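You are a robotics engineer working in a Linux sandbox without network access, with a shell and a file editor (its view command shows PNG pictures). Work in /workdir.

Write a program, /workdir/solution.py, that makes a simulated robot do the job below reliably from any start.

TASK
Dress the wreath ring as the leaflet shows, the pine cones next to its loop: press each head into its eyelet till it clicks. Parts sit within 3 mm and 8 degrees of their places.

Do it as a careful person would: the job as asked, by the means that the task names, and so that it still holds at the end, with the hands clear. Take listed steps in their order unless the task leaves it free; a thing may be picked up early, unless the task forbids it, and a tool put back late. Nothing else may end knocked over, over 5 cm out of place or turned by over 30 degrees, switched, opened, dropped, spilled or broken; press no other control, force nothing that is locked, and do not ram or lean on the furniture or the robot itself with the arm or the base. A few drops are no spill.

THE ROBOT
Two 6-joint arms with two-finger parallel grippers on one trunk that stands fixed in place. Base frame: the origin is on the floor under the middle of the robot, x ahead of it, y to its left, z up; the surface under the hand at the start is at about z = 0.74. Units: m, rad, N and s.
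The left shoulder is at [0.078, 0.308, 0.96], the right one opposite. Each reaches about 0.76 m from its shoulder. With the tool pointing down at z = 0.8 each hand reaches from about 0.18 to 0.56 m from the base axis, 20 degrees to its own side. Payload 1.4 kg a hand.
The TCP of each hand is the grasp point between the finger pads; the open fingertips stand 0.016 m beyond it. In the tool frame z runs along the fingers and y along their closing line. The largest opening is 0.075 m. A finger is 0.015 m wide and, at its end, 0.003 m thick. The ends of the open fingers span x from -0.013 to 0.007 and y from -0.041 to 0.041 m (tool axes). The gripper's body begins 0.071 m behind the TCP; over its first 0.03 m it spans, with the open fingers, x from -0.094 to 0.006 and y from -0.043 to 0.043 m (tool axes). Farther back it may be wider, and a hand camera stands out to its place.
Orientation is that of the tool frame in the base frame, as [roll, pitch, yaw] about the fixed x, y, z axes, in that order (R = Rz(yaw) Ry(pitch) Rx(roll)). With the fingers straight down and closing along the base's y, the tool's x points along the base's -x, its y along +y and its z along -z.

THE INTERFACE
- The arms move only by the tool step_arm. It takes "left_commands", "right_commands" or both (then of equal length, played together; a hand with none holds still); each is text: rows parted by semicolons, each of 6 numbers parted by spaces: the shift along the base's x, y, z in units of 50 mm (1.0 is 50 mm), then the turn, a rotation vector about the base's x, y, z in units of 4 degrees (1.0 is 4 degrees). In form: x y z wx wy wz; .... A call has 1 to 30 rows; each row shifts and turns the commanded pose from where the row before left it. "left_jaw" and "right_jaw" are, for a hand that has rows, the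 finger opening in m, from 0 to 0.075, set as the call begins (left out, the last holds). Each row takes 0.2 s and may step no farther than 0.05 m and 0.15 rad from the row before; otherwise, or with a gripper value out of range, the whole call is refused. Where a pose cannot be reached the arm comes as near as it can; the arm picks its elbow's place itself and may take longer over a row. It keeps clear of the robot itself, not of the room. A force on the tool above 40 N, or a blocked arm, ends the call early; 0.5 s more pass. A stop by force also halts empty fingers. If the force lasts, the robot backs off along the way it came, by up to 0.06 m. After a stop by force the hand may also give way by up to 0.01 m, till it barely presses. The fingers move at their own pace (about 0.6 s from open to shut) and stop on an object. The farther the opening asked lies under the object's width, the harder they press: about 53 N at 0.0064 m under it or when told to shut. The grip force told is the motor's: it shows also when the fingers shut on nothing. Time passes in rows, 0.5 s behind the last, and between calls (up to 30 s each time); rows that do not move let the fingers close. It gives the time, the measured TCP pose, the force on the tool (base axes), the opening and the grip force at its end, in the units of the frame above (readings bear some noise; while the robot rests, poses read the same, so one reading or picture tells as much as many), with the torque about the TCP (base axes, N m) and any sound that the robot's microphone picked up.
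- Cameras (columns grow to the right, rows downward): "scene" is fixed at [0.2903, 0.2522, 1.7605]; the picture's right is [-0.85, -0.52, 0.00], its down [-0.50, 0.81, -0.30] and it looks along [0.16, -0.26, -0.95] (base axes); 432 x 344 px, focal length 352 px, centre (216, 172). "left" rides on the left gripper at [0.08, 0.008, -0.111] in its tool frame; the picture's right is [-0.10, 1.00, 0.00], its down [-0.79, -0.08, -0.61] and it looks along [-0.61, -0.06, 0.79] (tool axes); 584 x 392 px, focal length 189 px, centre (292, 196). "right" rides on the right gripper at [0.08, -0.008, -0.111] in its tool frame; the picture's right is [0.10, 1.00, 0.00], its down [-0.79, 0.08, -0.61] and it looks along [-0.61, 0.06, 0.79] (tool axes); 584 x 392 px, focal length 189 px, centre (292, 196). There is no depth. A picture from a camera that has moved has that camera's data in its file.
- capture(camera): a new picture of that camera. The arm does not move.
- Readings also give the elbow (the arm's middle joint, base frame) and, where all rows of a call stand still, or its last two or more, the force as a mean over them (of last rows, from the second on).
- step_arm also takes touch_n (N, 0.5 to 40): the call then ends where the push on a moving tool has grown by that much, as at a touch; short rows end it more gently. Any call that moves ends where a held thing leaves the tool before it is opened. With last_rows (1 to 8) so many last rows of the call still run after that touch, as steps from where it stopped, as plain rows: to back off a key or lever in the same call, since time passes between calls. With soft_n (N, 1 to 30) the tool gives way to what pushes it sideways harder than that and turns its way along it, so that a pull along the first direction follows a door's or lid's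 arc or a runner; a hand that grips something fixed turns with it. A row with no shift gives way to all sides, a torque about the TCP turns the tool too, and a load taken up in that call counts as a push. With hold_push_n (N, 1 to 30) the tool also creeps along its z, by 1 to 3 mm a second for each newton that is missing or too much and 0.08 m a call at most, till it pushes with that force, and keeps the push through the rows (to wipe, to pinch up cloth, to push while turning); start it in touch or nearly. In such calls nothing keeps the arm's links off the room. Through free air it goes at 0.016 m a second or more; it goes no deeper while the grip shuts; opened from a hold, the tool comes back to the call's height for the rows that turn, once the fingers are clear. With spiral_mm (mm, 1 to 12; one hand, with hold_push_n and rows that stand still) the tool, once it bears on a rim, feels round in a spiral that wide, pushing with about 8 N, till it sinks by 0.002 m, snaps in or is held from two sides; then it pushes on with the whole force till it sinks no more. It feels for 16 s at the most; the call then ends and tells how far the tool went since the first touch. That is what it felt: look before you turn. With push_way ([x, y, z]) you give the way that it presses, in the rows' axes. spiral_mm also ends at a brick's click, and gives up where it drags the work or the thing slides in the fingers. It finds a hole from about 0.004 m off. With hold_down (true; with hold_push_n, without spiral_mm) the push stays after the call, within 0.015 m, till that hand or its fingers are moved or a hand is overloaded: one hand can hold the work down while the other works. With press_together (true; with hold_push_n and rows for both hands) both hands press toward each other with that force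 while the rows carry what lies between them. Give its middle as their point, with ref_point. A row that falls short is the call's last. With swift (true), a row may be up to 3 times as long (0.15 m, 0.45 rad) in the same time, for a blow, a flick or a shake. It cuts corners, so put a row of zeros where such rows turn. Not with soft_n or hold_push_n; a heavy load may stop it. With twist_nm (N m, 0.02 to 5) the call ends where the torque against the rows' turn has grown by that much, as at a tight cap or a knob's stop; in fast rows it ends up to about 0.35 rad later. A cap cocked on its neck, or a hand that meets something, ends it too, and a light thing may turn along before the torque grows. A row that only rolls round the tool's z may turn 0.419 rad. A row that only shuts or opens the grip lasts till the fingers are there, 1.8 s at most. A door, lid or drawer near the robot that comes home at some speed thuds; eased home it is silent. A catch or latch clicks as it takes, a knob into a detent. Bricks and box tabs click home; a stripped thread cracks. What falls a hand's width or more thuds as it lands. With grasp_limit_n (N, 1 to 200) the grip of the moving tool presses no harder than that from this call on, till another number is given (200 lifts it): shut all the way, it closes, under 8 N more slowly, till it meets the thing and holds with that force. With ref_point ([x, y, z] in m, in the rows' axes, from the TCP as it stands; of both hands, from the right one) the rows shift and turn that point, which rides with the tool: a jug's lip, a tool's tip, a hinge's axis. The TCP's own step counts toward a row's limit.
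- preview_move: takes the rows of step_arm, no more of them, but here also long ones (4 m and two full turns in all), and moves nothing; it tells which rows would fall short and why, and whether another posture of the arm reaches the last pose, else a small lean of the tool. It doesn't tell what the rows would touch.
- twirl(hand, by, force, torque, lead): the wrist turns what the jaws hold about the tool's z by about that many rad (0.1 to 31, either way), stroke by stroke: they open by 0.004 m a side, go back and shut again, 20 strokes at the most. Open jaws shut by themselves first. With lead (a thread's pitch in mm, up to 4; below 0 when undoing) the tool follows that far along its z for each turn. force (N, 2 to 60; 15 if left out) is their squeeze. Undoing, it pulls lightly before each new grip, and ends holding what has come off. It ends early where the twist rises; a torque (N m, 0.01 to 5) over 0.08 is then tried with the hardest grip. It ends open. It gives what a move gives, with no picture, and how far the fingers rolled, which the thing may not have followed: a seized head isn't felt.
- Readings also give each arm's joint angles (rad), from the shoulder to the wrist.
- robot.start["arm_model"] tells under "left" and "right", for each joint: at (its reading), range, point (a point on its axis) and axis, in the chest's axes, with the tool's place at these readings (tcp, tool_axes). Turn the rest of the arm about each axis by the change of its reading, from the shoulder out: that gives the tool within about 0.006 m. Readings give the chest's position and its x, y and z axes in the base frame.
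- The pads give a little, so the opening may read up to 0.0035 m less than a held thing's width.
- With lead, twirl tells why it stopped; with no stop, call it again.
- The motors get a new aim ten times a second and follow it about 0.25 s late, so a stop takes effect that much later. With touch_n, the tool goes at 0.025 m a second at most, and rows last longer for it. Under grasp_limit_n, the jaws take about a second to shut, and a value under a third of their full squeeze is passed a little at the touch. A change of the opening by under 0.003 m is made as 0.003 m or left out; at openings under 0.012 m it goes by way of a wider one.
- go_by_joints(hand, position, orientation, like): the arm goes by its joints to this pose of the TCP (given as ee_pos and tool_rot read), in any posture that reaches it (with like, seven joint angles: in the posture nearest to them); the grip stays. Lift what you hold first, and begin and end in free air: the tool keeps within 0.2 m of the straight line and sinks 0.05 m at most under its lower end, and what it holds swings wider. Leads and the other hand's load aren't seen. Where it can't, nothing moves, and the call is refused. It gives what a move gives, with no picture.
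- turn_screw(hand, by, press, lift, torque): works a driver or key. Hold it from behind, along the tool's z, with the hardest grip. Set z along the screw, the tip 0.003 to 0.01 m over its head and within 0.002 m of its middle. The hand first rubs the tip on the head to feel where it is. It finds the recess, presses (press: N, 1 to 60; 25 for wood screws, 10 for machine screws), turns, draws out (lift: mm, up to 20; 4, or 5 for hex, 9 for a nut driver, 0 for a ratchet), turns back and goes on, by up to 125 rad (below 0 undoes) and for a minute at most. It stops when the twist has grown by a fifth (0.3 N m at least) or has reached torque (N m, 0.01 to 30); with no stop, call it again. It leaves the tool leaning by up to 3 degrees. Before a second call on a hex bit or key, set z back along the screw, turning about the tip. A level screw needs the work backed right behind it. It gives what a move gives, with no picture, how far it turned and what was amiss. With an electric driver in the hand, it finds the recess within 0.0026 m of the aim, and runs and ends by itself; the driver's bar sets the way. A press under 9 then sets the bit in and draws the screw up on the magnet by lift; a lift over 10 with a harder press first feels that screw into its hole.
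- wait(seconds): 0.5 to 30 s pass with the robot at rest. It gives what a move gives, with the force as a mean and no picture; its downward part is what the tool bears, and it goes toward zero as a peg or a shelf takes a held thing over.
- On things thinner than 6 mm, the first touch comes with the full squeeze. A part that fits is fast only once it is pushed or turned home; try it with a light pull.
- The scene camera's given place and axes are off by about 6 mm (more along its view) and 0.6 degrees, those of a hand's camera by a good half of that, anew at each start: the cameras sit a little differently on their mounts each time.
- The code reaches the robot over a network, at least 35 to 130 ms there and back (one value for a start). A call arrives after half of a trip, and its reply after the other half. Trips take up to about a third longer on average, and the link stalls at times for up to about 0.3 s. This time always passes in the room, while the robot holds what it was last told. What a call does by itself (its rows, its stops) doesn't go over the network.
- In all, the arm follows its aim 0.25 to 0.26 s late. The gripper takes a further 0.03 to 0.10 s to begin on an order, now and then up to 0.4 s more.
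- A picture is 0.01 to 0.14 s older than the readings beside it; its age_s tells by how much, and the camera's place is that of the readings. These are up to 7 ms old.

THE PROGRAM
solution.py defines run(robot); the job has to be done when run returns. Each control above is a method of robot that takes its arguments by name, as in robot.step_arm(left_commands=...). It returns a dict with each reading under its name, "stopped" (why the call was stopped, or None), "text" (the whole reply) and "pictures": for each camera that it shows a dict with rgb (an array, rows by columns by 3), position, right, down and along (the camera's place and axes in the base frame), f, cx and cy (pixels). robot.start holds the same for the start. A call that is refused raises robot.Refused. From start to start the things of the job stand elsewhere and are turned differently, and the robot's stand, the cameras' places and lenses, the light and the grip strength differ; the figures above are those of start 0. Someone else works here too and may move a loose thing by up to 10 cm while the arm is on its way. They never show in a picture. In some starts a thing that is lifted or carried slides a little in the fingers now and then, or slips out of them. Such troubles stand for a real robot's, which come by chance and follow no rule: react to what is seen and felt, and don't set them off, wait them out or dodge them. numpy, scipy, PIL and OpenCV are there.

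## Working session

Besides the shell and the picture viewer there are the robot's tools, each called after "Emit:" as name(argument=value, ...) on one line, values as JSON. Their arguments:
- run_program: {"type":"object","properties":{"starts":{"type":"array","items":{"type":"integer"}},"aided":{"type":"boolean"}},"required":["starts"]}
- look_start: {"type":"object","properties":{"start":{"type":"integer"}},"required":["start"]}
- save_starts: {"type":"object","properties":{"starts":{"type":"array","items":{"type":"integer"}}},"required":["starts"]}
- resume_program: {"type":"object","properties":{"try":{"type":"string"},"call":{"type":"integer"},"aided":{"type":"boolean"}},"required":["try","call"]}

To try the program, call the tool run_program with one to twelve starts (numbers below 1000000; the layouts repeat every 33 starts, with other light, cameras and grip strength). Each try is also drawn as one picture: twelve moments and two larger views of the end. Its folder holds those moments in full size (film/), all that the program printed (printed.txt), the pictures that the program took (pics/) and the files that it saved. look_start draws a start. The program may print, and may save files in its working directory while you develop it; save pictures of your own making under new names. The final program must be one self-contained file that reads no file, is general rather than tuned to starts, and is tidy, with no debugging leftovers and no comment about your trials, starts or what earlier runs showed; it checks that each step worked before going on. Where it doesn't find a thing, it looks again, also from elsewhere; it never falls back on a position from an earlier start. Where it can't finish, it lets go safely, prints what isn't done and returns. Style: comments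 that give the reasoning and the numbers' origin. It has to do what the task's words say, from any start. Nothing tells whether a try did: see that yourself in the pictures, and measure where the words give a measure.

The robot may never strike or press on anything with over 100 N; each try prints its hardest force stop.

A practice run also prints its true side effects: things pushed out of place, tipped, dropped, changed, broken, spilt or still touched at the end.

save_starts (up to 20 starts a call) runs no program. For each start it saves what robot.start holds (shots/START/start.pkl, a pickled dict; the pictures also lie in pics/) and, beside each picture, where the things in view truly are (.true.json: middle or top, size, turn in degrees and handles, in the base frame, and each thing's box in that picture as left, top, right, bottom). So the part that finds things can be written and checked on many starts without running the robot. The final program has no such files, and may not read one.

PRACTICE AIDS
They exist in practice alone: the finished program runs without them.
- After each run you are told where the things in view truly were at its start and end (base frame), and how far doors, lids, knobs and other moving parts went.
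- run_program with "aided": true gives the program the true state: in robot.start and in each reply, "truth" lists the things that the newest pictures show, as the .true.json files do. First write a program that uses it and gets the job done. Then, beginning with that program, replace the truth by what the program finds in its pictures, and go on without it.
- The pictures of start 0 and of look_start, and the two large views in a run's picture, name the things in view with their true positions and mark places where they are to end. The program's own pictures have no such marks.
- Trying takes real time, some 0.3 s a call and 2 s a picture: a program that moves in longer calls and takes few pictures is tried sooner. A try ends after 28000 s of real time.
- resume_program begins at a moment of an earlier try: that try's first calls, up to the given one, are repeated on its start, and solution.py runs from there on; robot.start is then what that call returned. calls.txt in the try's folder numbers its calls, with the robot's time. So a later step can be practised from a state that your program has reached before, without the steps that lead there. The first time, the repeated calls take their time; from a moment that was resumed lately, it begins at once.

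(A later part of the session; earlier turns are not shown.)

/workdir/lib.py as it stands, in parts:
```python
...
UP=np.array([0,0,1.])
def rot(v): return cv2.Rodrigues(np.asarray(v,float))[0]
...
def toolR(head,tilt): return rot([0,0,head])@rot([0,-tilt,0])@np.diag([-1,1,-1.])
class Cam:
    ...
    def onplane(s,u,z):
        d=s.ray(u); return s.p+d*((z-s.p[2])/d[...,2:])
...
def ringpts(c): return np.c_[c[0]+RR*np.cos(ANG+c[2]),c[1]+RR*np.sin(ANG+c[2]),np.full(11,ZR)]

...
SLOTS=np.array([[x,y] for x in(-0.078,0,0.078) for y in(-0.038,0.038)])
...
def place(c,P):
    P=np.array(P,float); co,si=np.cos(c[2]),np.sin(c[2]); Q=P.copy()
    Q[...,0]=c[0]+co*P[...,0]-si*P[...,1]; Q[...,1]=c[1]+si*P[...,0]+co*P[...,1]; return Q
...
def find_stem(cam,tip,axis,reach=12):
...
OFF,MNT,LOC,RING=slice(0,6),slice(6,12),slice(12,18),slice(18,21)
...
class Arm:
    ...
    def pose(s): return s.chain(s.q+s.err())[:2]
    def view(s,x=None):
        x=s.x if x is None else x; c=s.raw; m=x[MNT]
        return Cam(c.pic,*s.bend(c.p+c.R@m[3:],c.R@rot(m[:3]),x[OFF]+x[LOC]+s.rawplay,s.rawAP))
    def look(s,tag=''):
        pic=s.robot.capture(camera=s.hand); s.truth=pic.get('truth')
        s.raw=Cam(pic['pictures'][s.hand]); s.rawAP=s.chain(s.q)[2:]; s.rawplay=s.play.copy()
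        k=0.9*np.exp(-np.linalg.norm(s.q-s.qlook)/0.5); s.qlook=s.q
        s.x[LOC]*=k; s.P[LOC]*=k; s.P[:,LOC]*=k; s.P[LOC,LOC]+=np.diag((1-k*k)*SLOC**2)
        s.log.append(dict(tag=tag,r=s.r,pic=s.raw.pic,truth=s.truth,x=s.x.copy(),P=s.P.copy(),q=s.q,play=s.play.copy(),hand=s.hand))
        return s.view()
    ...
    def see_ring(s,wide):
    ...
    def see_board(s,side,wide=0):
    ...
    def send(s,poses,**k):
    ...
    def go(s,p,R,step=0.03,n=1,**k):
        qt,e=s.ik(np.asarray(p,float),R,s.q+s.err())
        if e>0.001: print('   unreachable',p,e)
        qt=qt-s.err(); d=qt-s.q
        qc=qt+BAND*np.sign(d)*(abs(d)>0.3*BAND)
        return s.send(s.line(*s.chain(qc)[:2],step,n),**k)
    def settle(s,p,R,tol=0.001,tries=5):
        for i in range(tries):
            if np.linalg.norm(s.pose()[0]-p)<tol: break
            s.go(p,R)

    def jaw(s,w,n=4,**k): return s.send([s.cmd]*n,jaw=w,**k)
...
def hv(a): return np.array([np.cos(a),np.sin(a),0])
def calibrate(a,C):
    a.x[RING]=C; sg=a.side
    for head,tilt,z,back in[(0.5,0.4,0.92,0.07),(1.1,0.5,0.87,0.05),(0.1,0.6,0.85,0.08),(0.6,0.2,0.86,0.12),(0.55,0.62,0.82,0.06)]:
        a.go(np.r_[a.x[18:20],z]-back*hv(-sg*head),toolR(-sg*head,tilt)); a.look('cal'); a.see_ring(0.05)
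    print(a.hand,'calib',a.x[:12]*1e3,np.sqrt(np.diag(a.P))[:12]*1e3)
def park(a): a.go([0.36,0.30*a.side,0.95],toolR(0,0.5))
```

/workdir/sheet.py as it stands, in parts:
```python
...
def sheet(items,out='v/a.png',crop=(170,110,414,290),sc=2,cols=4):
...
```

```bash
cd /workdir && ls && cat lib.py
```

```text
__pycache__
chk.py
dev1.py
dev2.py
dev3.py
dev4.py
dev5.py
dev6.py
dev7.py
dev8.py
kin.py
lay.py
lay2.py
lib.py
m.pkl
m2.pkl
pics
runs
sheet.py
shots
solution.py
start0
v
import numpy as np, cv2, pickle
from scipy import ndimage as ndi
from scipy.spatial.transform import Rotation as Ro
np.set_printoptions(suppress=True,linewidth=170,precision=4)
V=0; TABLE=0.74; ZR=0.758; RR=0.102
ANG=np.radians((np.arange(11)+0.5)*360/11)
UP=np.array([0,0,1.])
def rot(v): return cv2.Rodrigues(np.asarray(v,float))[0]
def rotvec(R): return Ro.from_matrix(R).as_rotvec()
def toolR(head,tilt): return rot([0,0,head])@rot([0,-tilt,0])@np.diag([-1,1,-1.])
class Cam:
    def __init__(s,pic,p=None,R=None):
        s.rgb=pic['rgb']; s.f=pic['f']; s.c=np.array([pic['cx'],pic['cy']])-0.5; s.pic=pic
        s.p=np.array(pic['position']) if p is None else p
        if R is None:
            u,_,vt=np.linalg.svd(np.array([pic['right'],pic['down'],pic['along']]).T); R=u@vt
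        s.R=R
    def proj(s,P):
        q=(np.asarray(P)-s.p)@s.R
        return q[...,:2]/np.maximum(q[...,2:],1e-3)*s.f+s.c
    def ray(s,u):
        u=np.asarray(u,float); return np.concatenate([(u-s.c)/s.f,np.ones(u.shape[:-1]+(1,))],-1)@s.R.T
    def onplane(s,u,z):
        d=s.ray(u); return s.p+d*((z-s.p[2])/d[...,2:])
    def rect(s,img,c,half,res,z):
        a=np.arange(-round(half/res),round(half/res)+1)*res
        X,Y=np.meshgrid(c[0]+a,c[1]+a,indexing='ij')
        u=s.proj(np.stack([X,Y,np.full_like(X,z)],-1)).astype(np.float32)
        ok=(u[...,0]>0)&(u[...,0]<img.shape[1]-1)&(u[...,1]>0)&(u[...,1]<img.shape[0]-1)
        return cv2.remap(img,u[...,0],u[...,1],cv2.INTER_CUBIC,borderMode=cv2.BORDER_REPLICATE),ok,a
def disc(r0,r1,res):
    n=int(r1/res)+1; a=np.arange(-n,n+1)*res; r=np.hypot(*np.meshgrid(a,a))
    k=np.clip((r1-r)/res+0.5,0,1)*np.clip((r-r0)/res+0.5,0,1) if r0>0 else np.clip((r1-r)/res+0.5,0,1)
    return (k/k.sum()).astype(np.float32)
def cands(cam,c,half=0.2,res=0.001):
    top,ok,a=cam.rect(cam.rgb.astype(np.float32),c,half,res,ZR); top=np.maximum(top,0)
    F=lambda x,k:cv2.filter2D(x,-1,k)
    k=disc(0.009,0.013,res)
    d=F(top,disc(0,0.007,res))+4; o=F(top,k)+4
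    red=lambda x:np.log(x[...,0]/x[...,1])
    rg=cv2.GaussianBlur(red(top+6),(0,0),1)
    sc=red(d)-red(o)-0.7*np.sqrt(np.maximum(F(rg*rg,k)-F(rg,k)**2,0))
    sc[(red(o)>0.06)|~ok|(np.log(o[...,1]/o[...,2])<0.08)]=0
    I,J=np.nonzero((sc==ndi.maximum_filter(sc,15))&(sc>0.03)); o_=np.argsort(-sc[I,J])[:20]; I,J=I[o_],J[o_]
    return np.c_[c[0]+a[I],c[1]+a[J],np.full(len(I),ZR)],sc[I,J]
def refine(cam,p):
    res=0.0004
    top,ok,a=cam.rect(np.sqrt(cam.rgb.astype(np.float32)),p,0.014,res,ZR)
    if not ok[5:-5,5:-5].all(): return None
    ch=np.stack([(top[...,0]-top[...,1])*4,(top[...,1]-top[...,2])*1.5,top.mean(2)*0.7],-1)
    d=cv2.filter2D(ch,-1,disc(0.005,0.007,res))-cv2.filter2D(ch,-1,disc(0.0072,0.0095,res))
    sc=np.maximum(d[...,0],0)**2+d[...,1]**2+d[...,2]**2
    n=len(a)//2; m=7; s=sc[n-m:n+m+1,n-m:n+m+1]; i,j=np.unravel_index(s.argmax(),s.shape)
    if min(i,j)==0 or max(i,j)==2*m: return None
    pk=lambda l,c,r:0.5*(l-r)/(l-2*c+r)
    return p+res*np.array([i-m+pk(*s[i-1:i+2,j]),j-m+pk(*s[i,j-1:j+2]),0])
def ringpts(c): return np.c_[c[0]+RR*np.cos(ANG+c[2]),c[1]+RR*np.sin(ANG+c[2]),np.full(11,ZR)]

BL,BW,BZ=0.112,0.068,0.758
SLOTS=np.array([[x,y] for x in(-0.078,0,0.078) for y in(-0.038,0.038)])
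BOARD={1:slice(21,24),-1:slice(24,27)}
def place(c,P):
    P=np.array(P,float); co,si=np.cos(c[2]),np.sin(c[2]); Q=P.copy()
    Q[...,0]=c[0]+co*P[...,0]-si*P[...,1]; Q[...,1]=c[1]+si*P[...,0]+co*P[...,1]; return Q
def wood(im):
    im=np.maximum(im,0)+4; return np.log(im[...,0]/im[...,2])
def find_board(cam,c,half,yaws=np.radians(np.arange(-90,90,5))):
    res=0.004
    top,ok,a=cam.rect(cv2.GaussianBlur(cam.rgb.astype(np.float32),(0,0),1),c,half+0.14,res,0.752)
    w=wood(top); m=np.clip((w-np.median(w[ok])-0.12)/0.2,0,1)*(top[...,0]>top[...,1]); m=((m-0.4)*ok).astype(np.float32)
    g=np.arange(-38,39)*res; X,Y=np.meshgrid(g,g,indexing='ij'); best=(-1,)
    near=(abs(a)[:,None]<=half)&(abs(a)[None]<=half)
    for t in yaws:
        d=np.maximum(abs(X*np.cos(t)+Y*np.sin(t))-BL,abs(Y*np.cos(t)-X*np.sin(t))-BW)
        k=(d<0)/np.sum(d<0)+1.0*((d<0)&(d>-0.012))/np.sum((d<0)&(d>-0.012))-1.5*((d>0.004)&(d<0.02))/np.sum((d>0.004)&(d<0.02))
        sc=np.where(near,cv2.filter2D(m,-1,k.astype(np.float32),borderType=cv2.BORDER_CONSTANT),-1); i,j=np.unravel_index(sc.argmax(),sc.shape)
        if sc[i,j]>best[0]: best=(sc[i,j]/1.8,np.array([c[0]+a[i],c[1]+a[j],t])) if False else (sc[i,j],np.array([c[0]+a[i],c[1]+a[j],t]))
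    return best
def board_edges(cam,c,reach,free):
    """outline points (board frame), image normals and where the edge is seen"""
    out=[]; cl=place([0,0,-c[2]],cam.p-[c[0],c[1],0])
    L=np.log(cam.rgb.astype(np.float32)+6); t=np.arange(-reach-4,reach+4.1,0.5)
    for n,h,l,cnt in[((1,0),BL,BW,12),((-1,0),BL,BW,12),((0,1),BW,BL,18),((0,-1),BW,BL,18)]:
        n=np.array(n+(0,),float); e=np.cross(UP,n)
        z=TABLE if cl@n>h else BZ
        P=n*h+np.linspace(-0.93,0.93,cnt)[:,None]*l*e+UP*z
        u=cam.proj(place(c,P)); d=cam.proj(place(c,P+0.001*e))-u; d/=np.linalg.norm(d,axis=1,keepdims=True)+1e-9
        N=d[:,::-1]*[1,-1]; N*=np.sign(((cam.proj(place(c,P+0.001*n))-u)*N).sum(1))[:,None]
        G=(u[:,None,None]+t[None,:,None,None]*N[:,None,None]+np.arange(-2,3)[None,None,:,None]*d[:,None,None]).astype(np.float32).reshape(cnt,-1,2)
        pr=cv2.remap(L,G[...,0],G[...,1],cv2.INTER_LINEAR).reshape(cnt,len(t),5,3).mean(2)
        fr=cv2.remap(free,G[...,0],G[...,1],cv2.INTER_NEAREST).reshape(cnt,len(t),5).min(2)
        w=pr[...,0]-pr[...,2]
        gw=-ndi.gaussian_filter1d(w,2,axis=1,order=1); gl=abs(ndi.gaussian_filter1d(pr.mean(2),1.6,axis=1,order=1))
        step=np.roll(w,6,1)-np.roll(w,-6,1)
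        sc=(np.maximum(gw,0)+0.4*gl)*(step>0.12)*(np.roll(w,6,1)>0.25)
        for i in range(cnt):
            j=8+np.argmax(sc[i,8:-8])
            if sc[i,j]>0.015 and 8<j<len(t)-9 and fr[i,j-6:j+7].all() and fr[i,len(t)//2]:
                l_,c_,r_=sc[i,j-1:j+2]; out.append((P[i],N[i],N[i]@u[i]+t[j]+0.25*(l_-r_)/(l_-2*c_+r_-1e-9)))
    return [np.array(v) for v in zip(*out)]
def hull(mask,cam,P,val=0,grow=0):
    if (((P-cam.p)@cam.R)[:,2]<0.01).any(): return
    h=cv2.convexHull(np.clip(np.round(cam.proj(P)),-3000,3000).astype(np.int32))
    cv2.fillConvexPoly(mask,h,val)
    if grow: cv2.polylines(mask,[h],True,val,2*grow)
CIRC=np.c_[np.cos(np.arange(16)*np.pi/8),np.sin(np.arange(16)*np.pi/8),np.zeros(16)]
HEAD=np.vstack([CIRC*r+UP*z for r,z in[(0.02,0.002),(0.026,0.01),(0.026,0.026),(0.012,0.039)]])
def stem_outline(cam,tip,axis):
    e=np.cross(axis,tip-cam.p); e/=np.linalg.norm(e); f=np.cross(axis,e)
    c=CIRC[:,:1]*e+CIRC[:,1:2]*f
    pts=cam.proj(np.vstack([tip+0.0022*c,tip+0.0032*c+0.001*axis,tip+0.0032*c+0.02*axis]))
    h=cv2.convexHull(pts.astype(np.float32))[:,0].astype(float); h=np.vstack([h,h[:1]])
    d=np.r_[0,np.cumsum(np.linalg.norm(np.diff(h,axis=0),axis=1))]; t=np.arange(0,d[-1],1.0)
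    at=lambda t:np.c_[np.interp(t%d[-1],d,h[:,0]),np.interp(t%d[-1],d,h[:,1])]
    B=at(t); N=(at(t+0.7)-at(t-0.7))[:,::-1]*[1,-1]; N/=np.linalg.norm(N,axis=1,keepdims=True); N*=np.sign(((B-B.mean(0))*N).sum(1))[:,None]
    u=cam.proj(tip); up=cam.proj(tip+0.006*axis)-u; keep=(B-u)@up<up@up
    return B[keep]-u,N[keep],up/np.linalg.norm(up)
def find_stem(cam,tip,axis,reach=12):
    B,N,up=stem_outline(cam,tip,axis); im=np.sqrt(cam.rgb.astype(np.float32)+2)
    def get(U,off):
        G=(U[:,None]+B+off*N).astype(np.float32); return cv2.remap(im,G[...,0],G[...,1],cv2.INTER_LINEAR)
    grid=lambda r,s:np.stack(np.meshgrid(*[np.arange(-r,r+s/2,s)]*2),-1).reshape(-1,2)
    U=cam.proj(tip)+grid(reach,0.5)
    i1,i2,o=get(U,-1.3),get(U,-3),get(U,1.5); c=(i1+i2).mean(1,keepdims=True)/2
    dist=lambda x:np.linalg.norm(x-c,axis=2)/np.linalg.norm(c,axis=2)
    foot=N@up<-0.5; w=np.where(foot,1/foot.sum(),2/(~foot).sum())/3
    g=c[:,0]; green=np.minimum(np.log(g[:,1]/g[:,0])/0.12,np.log(g[:,1]/g[:,2])/0.2)
    sc=(np.minimum(dist(o),0.35)@w-1.0*(dist(i1)+dist(i2))@w)/0.35+np.clip(green,-1,1)-1
    k=sc.argmax(); U=U[k]+grid(1.2,0.1)
    e=np.linalg.norm(get(U,0.7)-get(U,-0.7),axis=2)**0.7@w
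    return U[e.argmax()],sc[k]
J6=[0,1,3,4,5,6]
BAND=np.array([3.5,14,9,7,6,5.5])*1e-3
OFF,MNT,LOC,RING=slice(0,6),slice(6,12),slice(12,18),slice(18,21)
SLOC=np.array([1.5,1,1.5,2,2.5,2.5])*1e-3
class Arm:
    def __init__(s,robot,hand):
        s.robot=robot; s.hand=hand; r=robot.start; s.side=1 if hand=='left' else -1
        m=r['arm_model'][hand]; ch=np.array(r['chest position'])
        s.at=np.array(m['at'])[J6]; s.rng=np.array(m['range'])[J6]; s.pt=(np.array(m['point'])+ch)[J6]
        s.ax=np.array(m['axis'])[J6]; s.ax/=np.linalg.norm(s.ax,axis=1,keepdims=True)
        s.tcp0=np.array(m['tcp'])+ch; u,_,vt=np.linalg.svd(np.array(m['tool_axes']).T); s.R0=u@vt
        s.x=np.zeros(27); s.P=np.diag(np.r_[0.008,0.012,0.015,0.03,0.03,0.05,[0.004]*3,[0.003]*3,SLOC,[0.05,0.05,0.3]*3]**2)
        s.q=np.array(r[hand+'_joint angles'])[J6]; s.play=np.zeros(6); s.cmd=None; s.read(r); s.qlook=s.q
        c=Cam(r['pictures'][hand]); sg=s.side
        s.camp=np.array([0.0804,0.008*sg,-0.111]); 
        s.log=[]
    def chain(s,q):
        R=np.eye(3);t=np.zeros(3);A=[];P=[]
        for a,p,d in zip(s.ax,s.pt,q-s.at):
            Ri=rot(a*d); A.append(R@a);P.append(R@p+t); t=R@(p-Ri@p)+t; R=R@Ri
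        return R@s.tcp0+t,R@s.R0,np.array(A),np.array(P)
    def jac(s,q):
        p,R,A,P=s.chain(q); return np.vstack([np.cross(A,p-P).T,A.T])
    def ik(s,p,R,q=None):
        q=(s.q if q is None else q).copy(); W=np.array([1,1,1,.2,.2,.2])
        for _ in range(40):
            pp,RR_,A,P=s.chain(q); e=np.r_[p-pp,rotvec(R@RR_.T)]*W
            if np.linalg.norm(e)<1e-6: break
            J=np.vstack([np.cross(A,pp-P).T,A.T])*W[:,None]
            d=np.linalg.solve(J.T@J+1e-5*np.eye(6),J.T@e); d*=min(1,0.4/max(abs(d).max(),1e-9))
            q=np.clip(q+d,s.rng[:,0]+[0,0,0.15,0,0,0],s.rng[:,1])
        return q,np.linalg.norm(e)
    def read(s,r):
        s.r=r; h=s.hand
        s.rp=np.array(r[h+'_ee_pos']); s.rR=Ro.from_euler('xyz',r[h+'_tool_rot']).as_matrix()
        qj=np.array(r[h+'_joint angles'])[J6]; q=s.ik(s.rp,s.rR,qj)[0]
        if abs(q-qj).max()>0.01: q=qj
        d=q-s.q; s.q=q
        s.play[0]=np.clip(s.play[0]-d[0]*(abs(d[0])>0.0006),-0.0025,0.0025)
        s.width=r[h+'_width']; s.force=np.array(r[h+'_wrist_force'])
        if s.cmd is None: s.cmd=(s.rp,s.rR)
    def err(s,x=None):
        x=s.x if x is None else x
        return x[OFF]+x[LOC]+s.play
    def bend(s,p,R,dq,AP=None):
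        A,P=AP or s.chain(s.q)[2:]
        for j in range(5,-1,-1):
            Rj=rot(A[j]*dq[j]); p=P[j]+Rj@(p-P[j]); R=Rj@R
        return p,R
    def pose(s): return s.chain(s.q+s.err())[:2]
    def view(s,x=None):
        x=s.x if x is None else x; c=s.raw; m=x[MNT]
        return Cam(c.pic,*s.bend(c.p+c.R@m[3:],c.R@rot(m[:3]),x[OFF]+x[LOC]+s.rawplay,s.rawAP))
    def look(s,tag=''):
        pic=s.robot.capture(camera=s.hand); s.truth=pic.get('truth')
        s.raw=Cam(pic['pictures'][s.hand]); s.rawAP=s.chain(s.q)[2:]; s.rawplay=s.play.copy()
        k=0.9*np.exp(-np.linalg.norm(s.q-s.qlook)/0.5); s.qlook=s.q
        s.x[LOC]*=k; s.P[LOC]*=k; s.P[:,LOC]*=k; s.P[LOC,LOC]+=np.diag((1-k*k)*SLOC**2)
        s.log.append(dict(tag=tag,r=s.r,pic=s.raw.pic,truth=s.truth,x=s.x.copy(),P=s.P.copy(),q=s.q,play=s.play.copy(),hand=s.hand))
        return s.view()
    def solve(s,f,x=None,n=4):
        x=(s.x if x is None else x).copy(); Pi=np.linalg.inv(s.P)
        for _ in range(n):
            e=f(x); J=np.array([(f(x+d)-e)/1e-6 for d in np.eye(len(x))*1e-6]).T
            w=1/np.sqrt(1+(e/2)**2) if _ else np.ones(len(e))
            H=Pi+J.T@(J*w[:,None]); x=x-np.linalg.solve(H,Pi@(x-s.x)+J.T@(w*e))
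        e=f(x)
        return x,np.linalg.inv(H),e,(x-s.x)@Pi@(x-s.x)
    def see_ring(s,wide):
        cam=s.view(); P,sc=cands(cam,s.x[RING]); U=cam.proj(P); best=(0,)
        M=ringpts(s.x[RING])
        for i in range(min(5,len(P))):
            k=np.argmin(np.linalg.norm(M-P[i],axis=1))
            if np.linalg.norm(M[k]-P[i])>wide: continue
            K=np.array([k]);I=np.array([i]);x=s.x
            for tol in [0.012,0.010,0.008,0.005,0.004]:
                x,_,e,c=s.solve(lambda x:(s.view(x).proj(ringpts(x[RING])[K])-U[I]).ravel()/0.5,x,2)
                D=np.linalg.norm(s.view(x).onplane(U,ZR)[:,None]-ringpts(x[RING])[None],axis=2); K=np.nonzero(D.min(0)<tol)[0]; I=D.argmin(0)[K]
                if not len(K): break
            else:
                v=np.minimum(sc[I],0.1).sum()-0.003*c
                if v>best[0]: best=(v,x,K)
                if len(K)>=7: break
        if best[0]<=0: return []
        cam=s.view(best[1]); M=ringpts(best[1][RING]); R=[(k,refine(cam,M[k])) for k in best[2]]
        K=[k for k,p in R if p is not None]
        if not K: return []
        U=cam.proj([p for k,p in R if p is not None])
        s.x,s.P,e,c=s.solve(lambda x:(s.view(x).proj(ringpts(x[RING])[K])-U).ravel()/0.25,best[1])
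        if V: print('  ring',s.hand,len(K),'rms %.2f chi %.1f'%(e.std()*0.25,c),s.x[RING])
        s.log[-1].update(x=s.x.copy(),P=s.P.copy())
        return K
    def free(s,cam):
        m=np.ones(cam.rgb.shape[:2],np.uint8); m[:3]=m[-3:]=0; m[:,:3]=m[:,-3:]=0
        p,R=s.pose(); w=s.width/2
        for g in(1,-1):
            hull(m,cam,p+np.array([[0.004,g*w,0.016],[-0.006,g*w,0.017],[0.004,g*(w+0.004),0.016],[0.007,g*w,-0.07],[0.007,g*(w+0.036),-0.045],[0.007,g*(w+0.036),-0.07],[-0.06,g*w,-0.07]])@R.T,grow=3)
        m[262:,120:460]=0
        return m
    def see_board(s,side,wide=0):
        B=BOARD[side]; x=s.x.copy()
        if wide:
            sc,c=find_board(s.view(),x[B],wide); print('  board coarse',sc,c)
            s.x[B]=c; s.P[B]=0; s.P[:,B]=0; s.P[B,B]=np.diag([0.02,0.02,0.15])**2; x=s.x.copy()
        for reach in(14,7,3):
            cam=s.view(x); free=s.free(cam)
            for q in SLOTS: hull(free,cam,place(x[B],np.r_[q,BZ]+HEAD),grow=1)
            E=board_edges(cam,x[B],reach,free)
            if not E or len(E[0])<10: print('  few edges'); return False
            P,N,D=E
            x,Pn,e,c=s.solve(lambda x:((s.view(x).proj(place(x[B],P))*N).sum(1)-D)/(0.5 if reach==3 else reach/7),x)
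        if V: print('  board',len(P),'med %.2f chi %.1f'%(np.median(abs(e))*0.5,c),x[B])
        s.x,s.P=x,Pn; s.log[-1].update(x=s.x.copy(),P=s.P.copy(),edges=E,free=free,cam=(s.view().p,s.view().R))
        return True
    def send(s,poses,**k):
        rows=[];p0,R0=s.cmd
        for p,R in poses:
            rows.append(' '.join('%.5f'%v for v in np.r_[(p-p0)/0.05,rotvec(R@R0.T)/np.radians(4)])); p0,R0=p,R
        k={(s.hand+'_jaw' if a=='jaw' else a):b for a,b in k.items()}
        r=s.robot.step_arm(**{s.hand+'_commands':';'.join(rows)},**k); s.cmd=(p0,R0); s.read(r)
        if r['stopped'] or 'hold_push_n' in k: s.cmd=(s.rp,s.rR)
        extra=[l for l in r['text'].split('\n') if not l.startswith(('time','left','right','chest'))]
        if extra or r['stopped']: print('   !',r['stopped'],extra)
        return r
    def line(s,p,R,step=0.03,n=1):
        p0,R0=s.cmd; d=p-p0; w=rotvec(R@R0.T)
        n=int(max(n,np.ceil(np.linalg.norm(d)/step),np.ceil(np.linalg.norm(w)/0.12)))
        return [(p0+d*t,rot(w*t)@R0) for t in np.arange(1,n+1)/n]
    def go(s,p,R,step=0.03,n=1,**k):
        qt,e=s.ik(np.asarray(p,float),R,s.q+s.err())
        if e>0.001: print('   unreachable',p,e)
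        qt=qt-s.err(); d=qt-s.q
        qc=qt+BAND*np.sign(d)*(abs(d)>0.3*BAND)
        return s.send(s.line(*s.chain(qc)[:2],step,n),**k)
    def settle(s,p,R,tol=0.001,tries=5):
        for i in range(tries):
            if np.linalg.norm(s.pose()[0]-p)<tol: break
            s.go(p,R)

    def jaw(s,w,n=4,**k): return s.send([s.cmd]*n,jaw=w,**k)
    def sync(s):
        r=s.robot.go_by_joints(hand=s.hand,position=list(s.rp),orientation=list(Ro.from_matrix(s.rR).as_euler('xyz')),like=s.r[s.hand+'_joint angles'])
        s.cmd=(s.rp,s.rR); s.read(r)
def hv(a): return np.array([np.cos(a),np.sin(a),0])
def calibrate(a,C):
    a.x[RING]=C; sg=a.side
    for head,tilt,z,back in[(0.5,0.4,0.92,0.07),(1.1,0.5,0.87,0.05),(0.1,0.6,0.85,0.08),(0.6,0.2,0.86,0.12),(0.55,0.62,0.82,0.06)]:
        a.go(np.r_[a.x[18:20],z]-back*hv(-sg*head),toolR(-sg*head,tilt)); a.look('cal'); a.see_ring(0.05)
    print(a.hand,'calib',a.x[:12]*1e3,np.sqrt(np.diag(a.P))[:12]*1e3)
def park(a): a.go([0.36,0.30*a.side,0.95],toolR(0,0.5))
```

```bash
cd /workdir && cat solution.py && cat sheet.py && ls runs
```

```text
import sys; sys.path.insert(0,'/workdir')
from lib import *
def run(robot):
    L,R=Arm(robot,'left'),Arm(robot,'right')
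    T=robot.start['truth']; t=[t for t in T if t['name']=='wreath ring'][0]
    C=np.r_[np.array(t['centre'][:2])-[0.02,0],np.radians(t['yaw']+90)]
    park(L);park(R); calibrate(L,C)
    L.go([0.45,0.1,0.9],toolR(-0.5,0.6))
    L.go([0.5,0.28,0.92],toolR(0,0.35)); L.look('board'); L.x[21:24]=[0.52,0.28,0]; L.see_board(1,0.15)
    for name,slot,k,F in [('pine cone',0,0,15),('teal succulent',1,2,15),('cream rose',2,4,25),('red berry cluster',5,6,25)]:
        def aim():
            p=place(L.x[21:24],np.r_[SLOTS[slot],0.781]); hd=np.arctan2(p[1]-0.3,p[0]-0.06)
            return p-0.008*hv(hd),toolR(hd,0.61)
        p,Rt=aim()
        L.go(p+0.08*UP,Rt,jaw=0.068);L.look('high');L.see_board(1); p,Rt=aim(); L.go(p+0.03*UP,Rt);L.look('over');L.see_board(1); p,Rt=aim()
        L.go(p,Rt,n=3); L.settle(p,Rt,0.003,1)
        L.jaw(0.0); L.look('shut');L.see_board(1); pg,Rg=L.pose(); cg=L.view(); tip0=place(L.x[21:24],np.r_[SLOTS[slot],0.744])
        L.go(pg+0.04*UP,Rt,n=4); L.look('lifted')
        u,sc=find_stem(Cam(L.raw.pic,cg.p,cg.R),tip0,UP); tipw=cg.onplane(u,0.744); print(name,'stem',u,sc,(tipw-tip0)*1e3)
        tip=Rg.T@(tipw-pg)
        L.go(pg+0.08*UP,Rt)
        def aim(h):
            e=ringpts(L.x[RING])[k]; hd=np.arctan2(e[1]-0.3,e[0]-0.06); Rt=toolR(hd,0.61)
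            return e+h*UP-Rt@tip,Rt
        def rel():
            p,Rr=L.pose(); e=ringpts(L.x[RING])[k]; hd=np.arctan2(e[1]-0.3,e[0]-0.06)
            return (rot([0,0,-hd])@(p+Rr@tip-e)*1e3).round(1)
        L.go(*aim(0.07)); L.look('high'); L.see_ring(0.02)
        L.go(*aim(0.015),n=3); L.look('hover'); L.see_ring(0.02); print('   ',find_stem(Cam(L.raw.pic,cg.p,cg.R),tipw,UP),rel())
        L.go(*aim(0.004),n=2); print('   ',rel()); L.settle(*aim(0.004),0.002,2); L.look('low'); print('   ',rel())
        r=L.send([L.cmd]*4,hold_push_n=F,spiral_mm=5,push_way=[0,0,-1]); print('    pushed',rel(),L.force,r['time'],L.width,[a for a in r if not a.startswith(('left','right','chest'))])
        L.look('pushed'); print([(u['centre'],u['tilt'],u['foot_top_z']) for u in L.truth if u['name']==name and abs(u['centre'][1])<0.17],[u['centre'] for u in L.truth if u['name']=='wreath ring'])
        L.jaw(0.062); p,Rr=L.pose(); L.go(p+0.08*UP,Rr,n=3); L.look('after')
    pickle.dump((L.log,R.log),open('log.pkl','wb'))
import sys,pickle,numpy as np,cv2,glob
def sheet(items,out='v/a.png',crop=(170,110,414,290),sc=2,cols=4):
    ims=[]
    for im,tag in items:
        im=im[::-1,::-1]
        if crop: im=im[crop[1]:crop[3],crop[0]:crop[2]]
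        im=cv2.resize(im,None,fx=sc,fy=sc,interpolation=cv2.INTER_CUBIC); cv2.putText(im,tag,(3,14),0,0.5,(255,255,0),1); ims.append(im)
    while len(ims)%cols: ims.append(ims[0]*0)
    cv2.imwrite(out,np.vstack([np.hstack(ims[i:i+cols]) for i in range(0,len(ims),cols)])[...,::-1])
002_start1
004_start0
005_start0
005_start13
005_start2
006_start2
007_start1
008_start1
009_start1
```

View /workdir/start0/pics/000_scene.png

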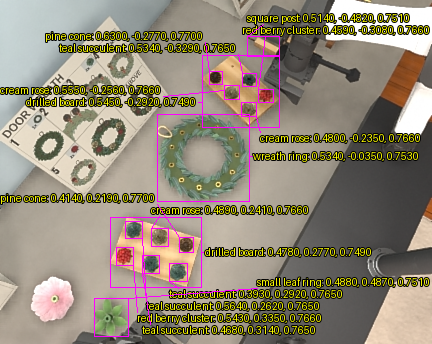

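```bash
cd /workdir && ls runs/009_start1 runs/009_start1/film | head -50; cat shots/0/pics/000_scene.true.json | head -c 3500; ls shots/0 shots/0/pics
```

```text
runs/009_start1:
calls.txt
film
film.png
log.pkl
pics
printed.txt
solution.py

runs/009_start1/film:
00_0s.png
01_13s.png
02_25s.png
03_30s.png
04_58s.png
05_69s.png
06_88s.png
07_100s.png
08_115s.png
09_121s.png
10_151s.png
11_159s.png
{"time_s": 0.0, "things": [{"name": "wreath ring", "centre": [0.534, -0.035, 0.753], "size": [0.283, 0.312, 0.026], "yaw": -90.0, "tilt": 0, "foot_top_z": [0.74, 0.766], "box": [157, 114, 249, 201]}, {"name": "cream rose", "centre": [0.489, 0.241, 0.766], "size": [0.049, 0.049, 0.045], "yaw": 37.0, "tilt": 0, "foot_top_z": [0.744, 0.789], "box": [151, 228, 168, 246]}, {"name": "teal succulent", "centre": [0.393, 0.292, 0.765], "size": [0.05, 0.05, 0.041], "yaw": -74.0, "tilt": 0, "foot_top_z": [0.744, 0.785], "box": [169, 263, 187, 281]}, {"name": "red berry cluster", "centre": [0.459, -0.308, 0.766], "size": [0.049, 0.049, 0.044], "yaw": 153.0, "tilt": 0, "foot_top_z": [0.744, 0.788], "box": [258, 89, 273, 102]}, {"name": "cream rose", "centre": [0.48, -0.235, 0.766], "size": [0.049, 0.049, 0.045], "yaw": 116.0, "tilt": 0, "foot_top_z": [0.744, 0.789], "box": [241, 102, 256, 116]}, {"name": "teal succulent", "centre": [0.534, -0.329, 0.765], "size": [0.05, 0.05, 0.041], "yaw": -133.0, "tilt": 0, "foot_top_z": [0.744, 0.785], "box": [242, 73, 256, 86]}, {"name": "pine cone", "centre": [0.414, 0.219, 0.77], "size": [0.042, 0.042, 0.052], "yaw": -37.0, "tilt": 0, "foot_top_z": [0.744, 0.796], "box": [179, 237, 193, 252]}, {"name": "pine cone", "centre": [0.63, -0.277, 0.77], "size": [0.042, 0.042, 0.052], "yaw": -96.0, "tilt": 0, "foot_top_z": [0.744, 0.796], "box": [209, 71, 222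, 84]}, {"name": "teal succulent", "centre": [0.564, 0.262, 0.765], "size": [0.05, 0.05, 0.041], "yaw": 111.0, "tilt": 0, "foot_top_z": [0.744, 0.785], "box": [125, 221, 142, 238]}, {"name": "cream rose", "centre": [0.555, -0.256, 0.766], "size": [0.049, 0.049, 0.045], "yaw": -170.0, "tilt": 0, "foot_top_z": [0.744, 0.789], "box": [224, 85, 239, 99]}, {"name": "red berry cluster", "centre": [0.543, 0.335, 0.766], "size": [0.049, 0.049, 0.044], "yaw": 74.0, "tilt": 0, "foot_top_z": [0.744, 0.788], "box": [116, 247, 133, 265]}, {"name": "teal succulent", "centre": [0.468, 0.314, 0.765], "size": [0.05, 0.05, 0.041], "yaw": 0.0, "tilt": 0, "foot_top_z": [0.744, 0.785], "box": [142, 255, 159, 273]}, {"name": "drilled board", "centre": [0.545, -0.292, 0.749], "size": [0.136, 0.224, 0.018], "yaw": -106.0, "tilt": 0, "foot_top_z": [0.74, 0.758], "box": [202, 55, 279, 127]}, {"name": "small leaf ring", "centre": [0.488, 0.487, 0.751], "size": [0.099, 0.092, 0.022], "yaw": -44.0, "tilt": 0, "foot_top_z": [0.74, 0.762], "box": [94, 298, 128, 336]}, {"name": "square post", "centre": [0.514, -0.482, 0.751], "size": [0.022, 0.022, 0.229], "yaw": -90.0, "tilt": 90, "foot_top_z": [0.74, 0.762], "box": [247, 36, 279, 56]}, {"name": "drilled board", "centre": [0.478, 0.277, 0.749], "size": [0.136, 0.224, 0.018], "yaw": -74.0, "tilt": 0, "foot_top_z": [0.74, 0.758], "box": [110, 217, 201, 287]}]}shots/0:
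pics
start.pkl

shots/0/pics:
000_left.json
000_left.png
000_left.true.json
000_right.json
000_right.png
000_right.true.json
000_scene.json
000_scene.png
000_scene.true.json
```

```bash
cd /workdir && cat > t.py <<'E'
from sheet import *
L,R=pickle.load(open('runs/009_start1/log.pkl','rb'))
print([(i,l['tag']) for i,l in enumerate(L)])
sheet([(L[i]['pic']['rgb'],str(i)+L[i]['tag']) for i in [5,6,7,8,9,10,11,12,13]],crop=(92,60,492,340),sc=1.4,cols=3)
E
python3 t.py
```

```text
[(0, 'cal'), (1, 'cal'), (2, 'cal'), (3, 'cal'), (4, 'cal'), (5, 'board'), (6, 'high'), (7, 'over'), (8, 'shut'), (9, 'lifted'), (10, 'high'), (11, 'hover'), (12, 'low'), (13, 'pushed'), (14, 'after'), (15, 'high'), (16, 'over'), (17, 'shut'), (18, 'lifted'), (19, 'high'), (20, 'hover'), (21, 'low'), (22, 'pushed'), (23, 'after'), (24, 'high'), (25, 'over'), (26, 'shut'), (27, 'lifted'), (28, 'high'), (29, 'hover'), (30, 'low'), (31, 'pushed'), (32, 'after'), (33, 'high'), (34, 'over'), (35, 'shut'), (36, 'lifted'), (37, 'high'), (38, 'hover'), (39, 'low'), (40, 'pushed'), (41, 'after')]
```

View /workdir/v/a.png

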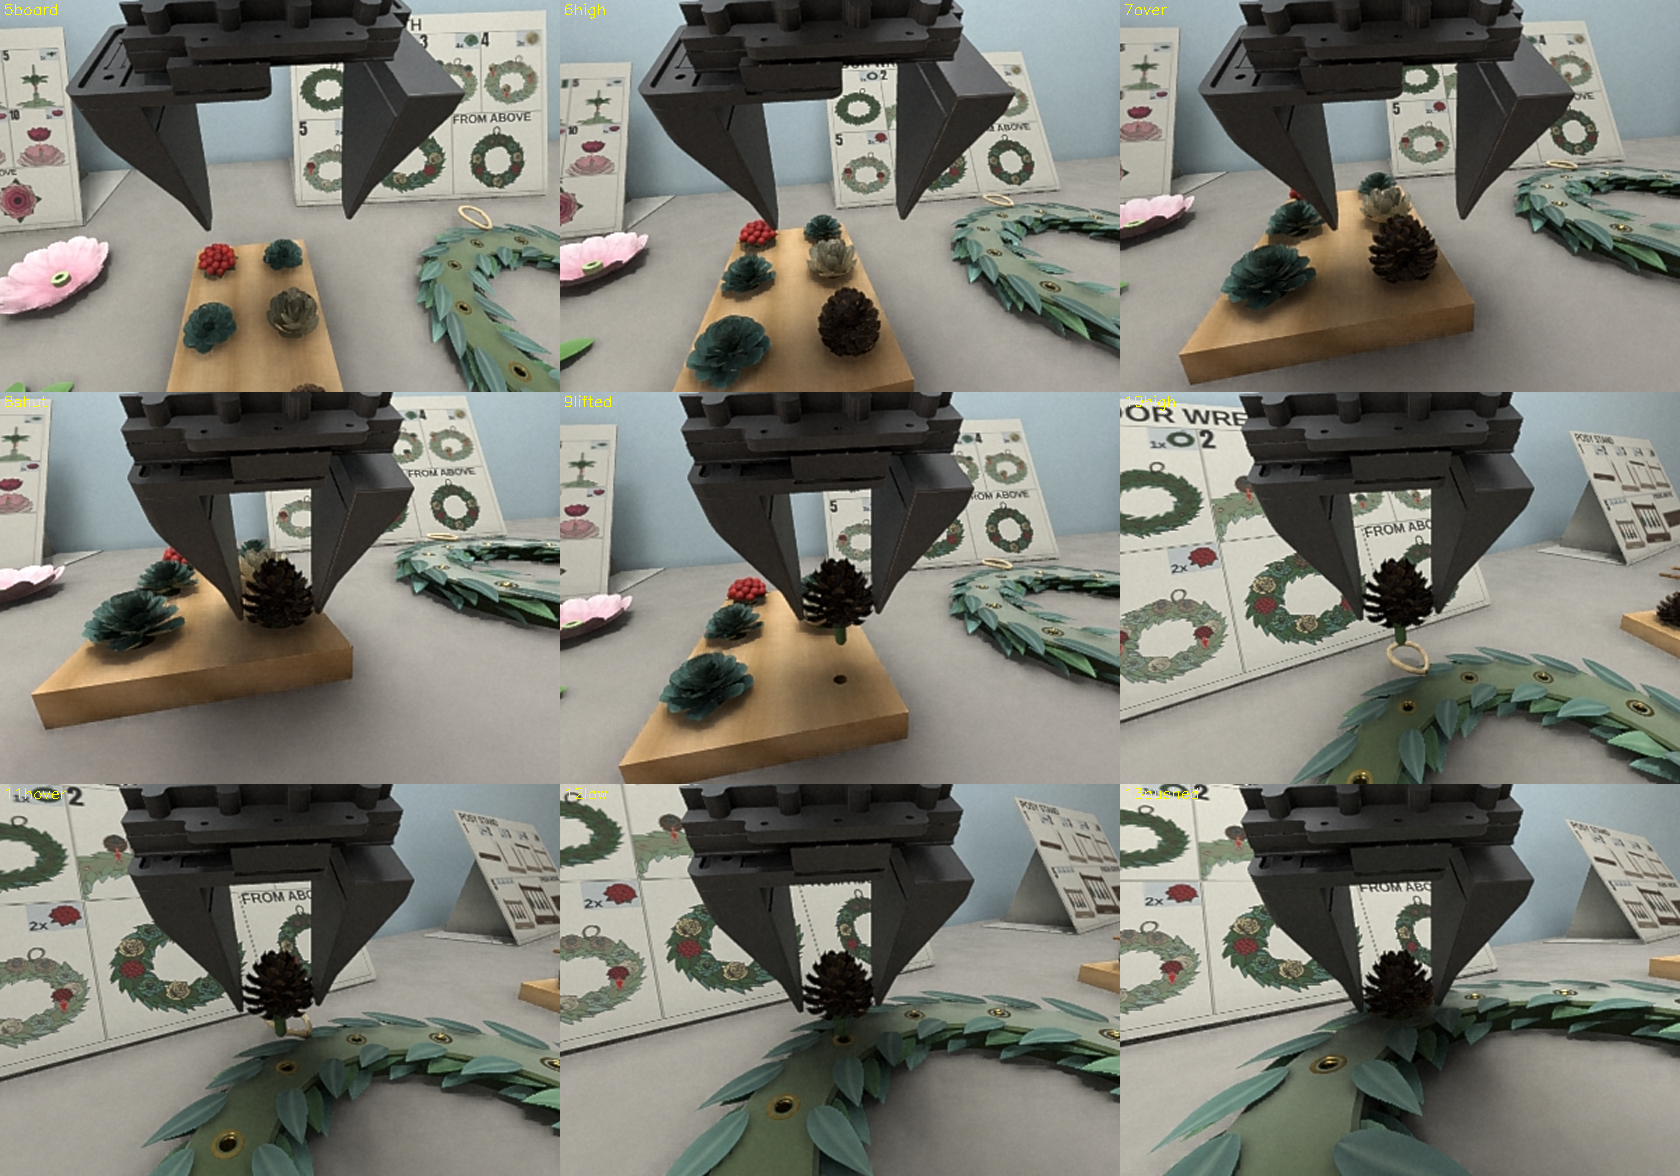

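```bash
cd /workdir && sed -i "s/if not l.startswith(('time','left','right','chest'))/if not l.startswith(('time','left','right','chest','stops so far','the left tool went','the right tool went'))/" lib.py && cat > solution.py <<'E'
import sys; sys.path.insert(0,'/workdir')
from lib import *
def run(robot):
    L,R=Arm(robot,'left'),Arm(robot,'right')
    T=robot.start['truth']; t=[t for t in T if t['name']=='wreath ring'][0]
    C=np.r_[np.array(t['centre'][:2])-[0.02,0],np.radians(t['yaw']+90)]
    park(L);park(R); calibrate(L,C)
    L.go([0.45,0.1,0.9],toolR(-0.5,0.6)); L.x[21:24]=[0.52,0.28,0]
    for name,slot,k,F in [('pine cone',0,0,30),('teal succulent',1,1,25),('cream rose',2,2,20),('red berry cluster',5,3,25),('teal succulent',3,4,15)]:
      for att in range(2):
        L.go(np.r_[L.x[21:23],0.92],toolR(0,0.4),jaw=0.068); L.look('board'); L.see_board(1,0.12)
        def aim():
            p=place(L.x[21:24],np.r_[SLOTS[slot],0.781]); hd=np.arctan2(p[1]-0.3,p[0]-0.06)
            return p-0.008*hv(hd),toolR(hd,0.61)
        p,Rt=aim()
        L.go(p+0.08*UP,Rt,jaw=0.068);L.look('high');L.see_board(1); p,Rt=aim(); L.go(p+0.03*UP,Rt);L.look('over')
        L.go(p,Rt,n=3); L.settle(p,Rt,0.003,1); L.look('at')
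        L.jaw(0.0); L.look('shut'); pg,Rg=L.pose(); cg=L.view(); tip0=place(L.x[21:24],np.r_[SLOTS[slot],0.744])
        L.go(pg+0.04*UP,Rt,n=4); L.look('lifted')
        if L.width>0.03: break
      u,sc=find_stem(Cam(L.raw.pic,cg.p,cg.R),tip0,UP); tipw=cg.onplane(u,0.744); print(name,F,'stem',u,round(sc,2),(tipw-tip0)*1e3,L.width)
      tip=Rg.T@(tipw-pg)
      L.go(pg+0.08*UP,Rt)
      def aim(h):
            e=ringpts(L.x[RING])[k]; hd=np.arctan2(e[1]-0.3,e[0]-0.06); Rt=toolR(hd,0.61)
            return e+h*UP-Rt@tip,Rt
      def rel():
            p,Rr=L.pose(); e=ringpts(L.x[RING])[k]; hd=np.arctan2(e[1]-0.3,e[0]-0.06)
            return (rot([0,0,-hd])@(p+Rr@tip-e)*1e3).round(1)
      def tr(): print('     ',[(u['centre'],u['tilt'],u['foot_top_z']) for u in L.truth if u['name']==name and np.linalg.norm(np.array(u['centre'])[:2]-ringpts(L.x[RING])[k,:2])<0.03],[(u['centre'],u['tilt']) for u in L.truth if u['name']=='wreath ring'])
      L.go(*aim(0.07)); L.look('high'); L.P[RING,RING]+=np.diag([.01,.01,.05])**2
      if len(L.see_ring(0.02))<3: print('lost'); break
      L.go(*aim(0.015),n=3); L.look('hover'); L.see_ring(0.02)
      L.go(*aim(0.004),n=2); L.settle(*aim(0.004),0.002,2); L.look('low'); t0=L.r['time']; print('   ',rel()); tr()
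      r=L.send([L.cmd]*4,hold_push_n=F,spiral_mm=5,push_way=[0,0,-1]); print('    pushed',rel(),L.force,round(r['time']-t0,1),L.width)
      L.look('pushed'); tr()
      p,Rr=L.pose(); L.go(p+0.004*UP,Rr,n=3); L.look('pull'); print('    pull',rel()); tr()
      L.jaw(0.062); p,Rr=L.pose(); L.go(p+0.08*UP,Rr,n=3); L.look('after'); tr()
    pickle.dump((L.log,R.log),open('log.pkl','wb'))
E
```

```text
(no output)
```

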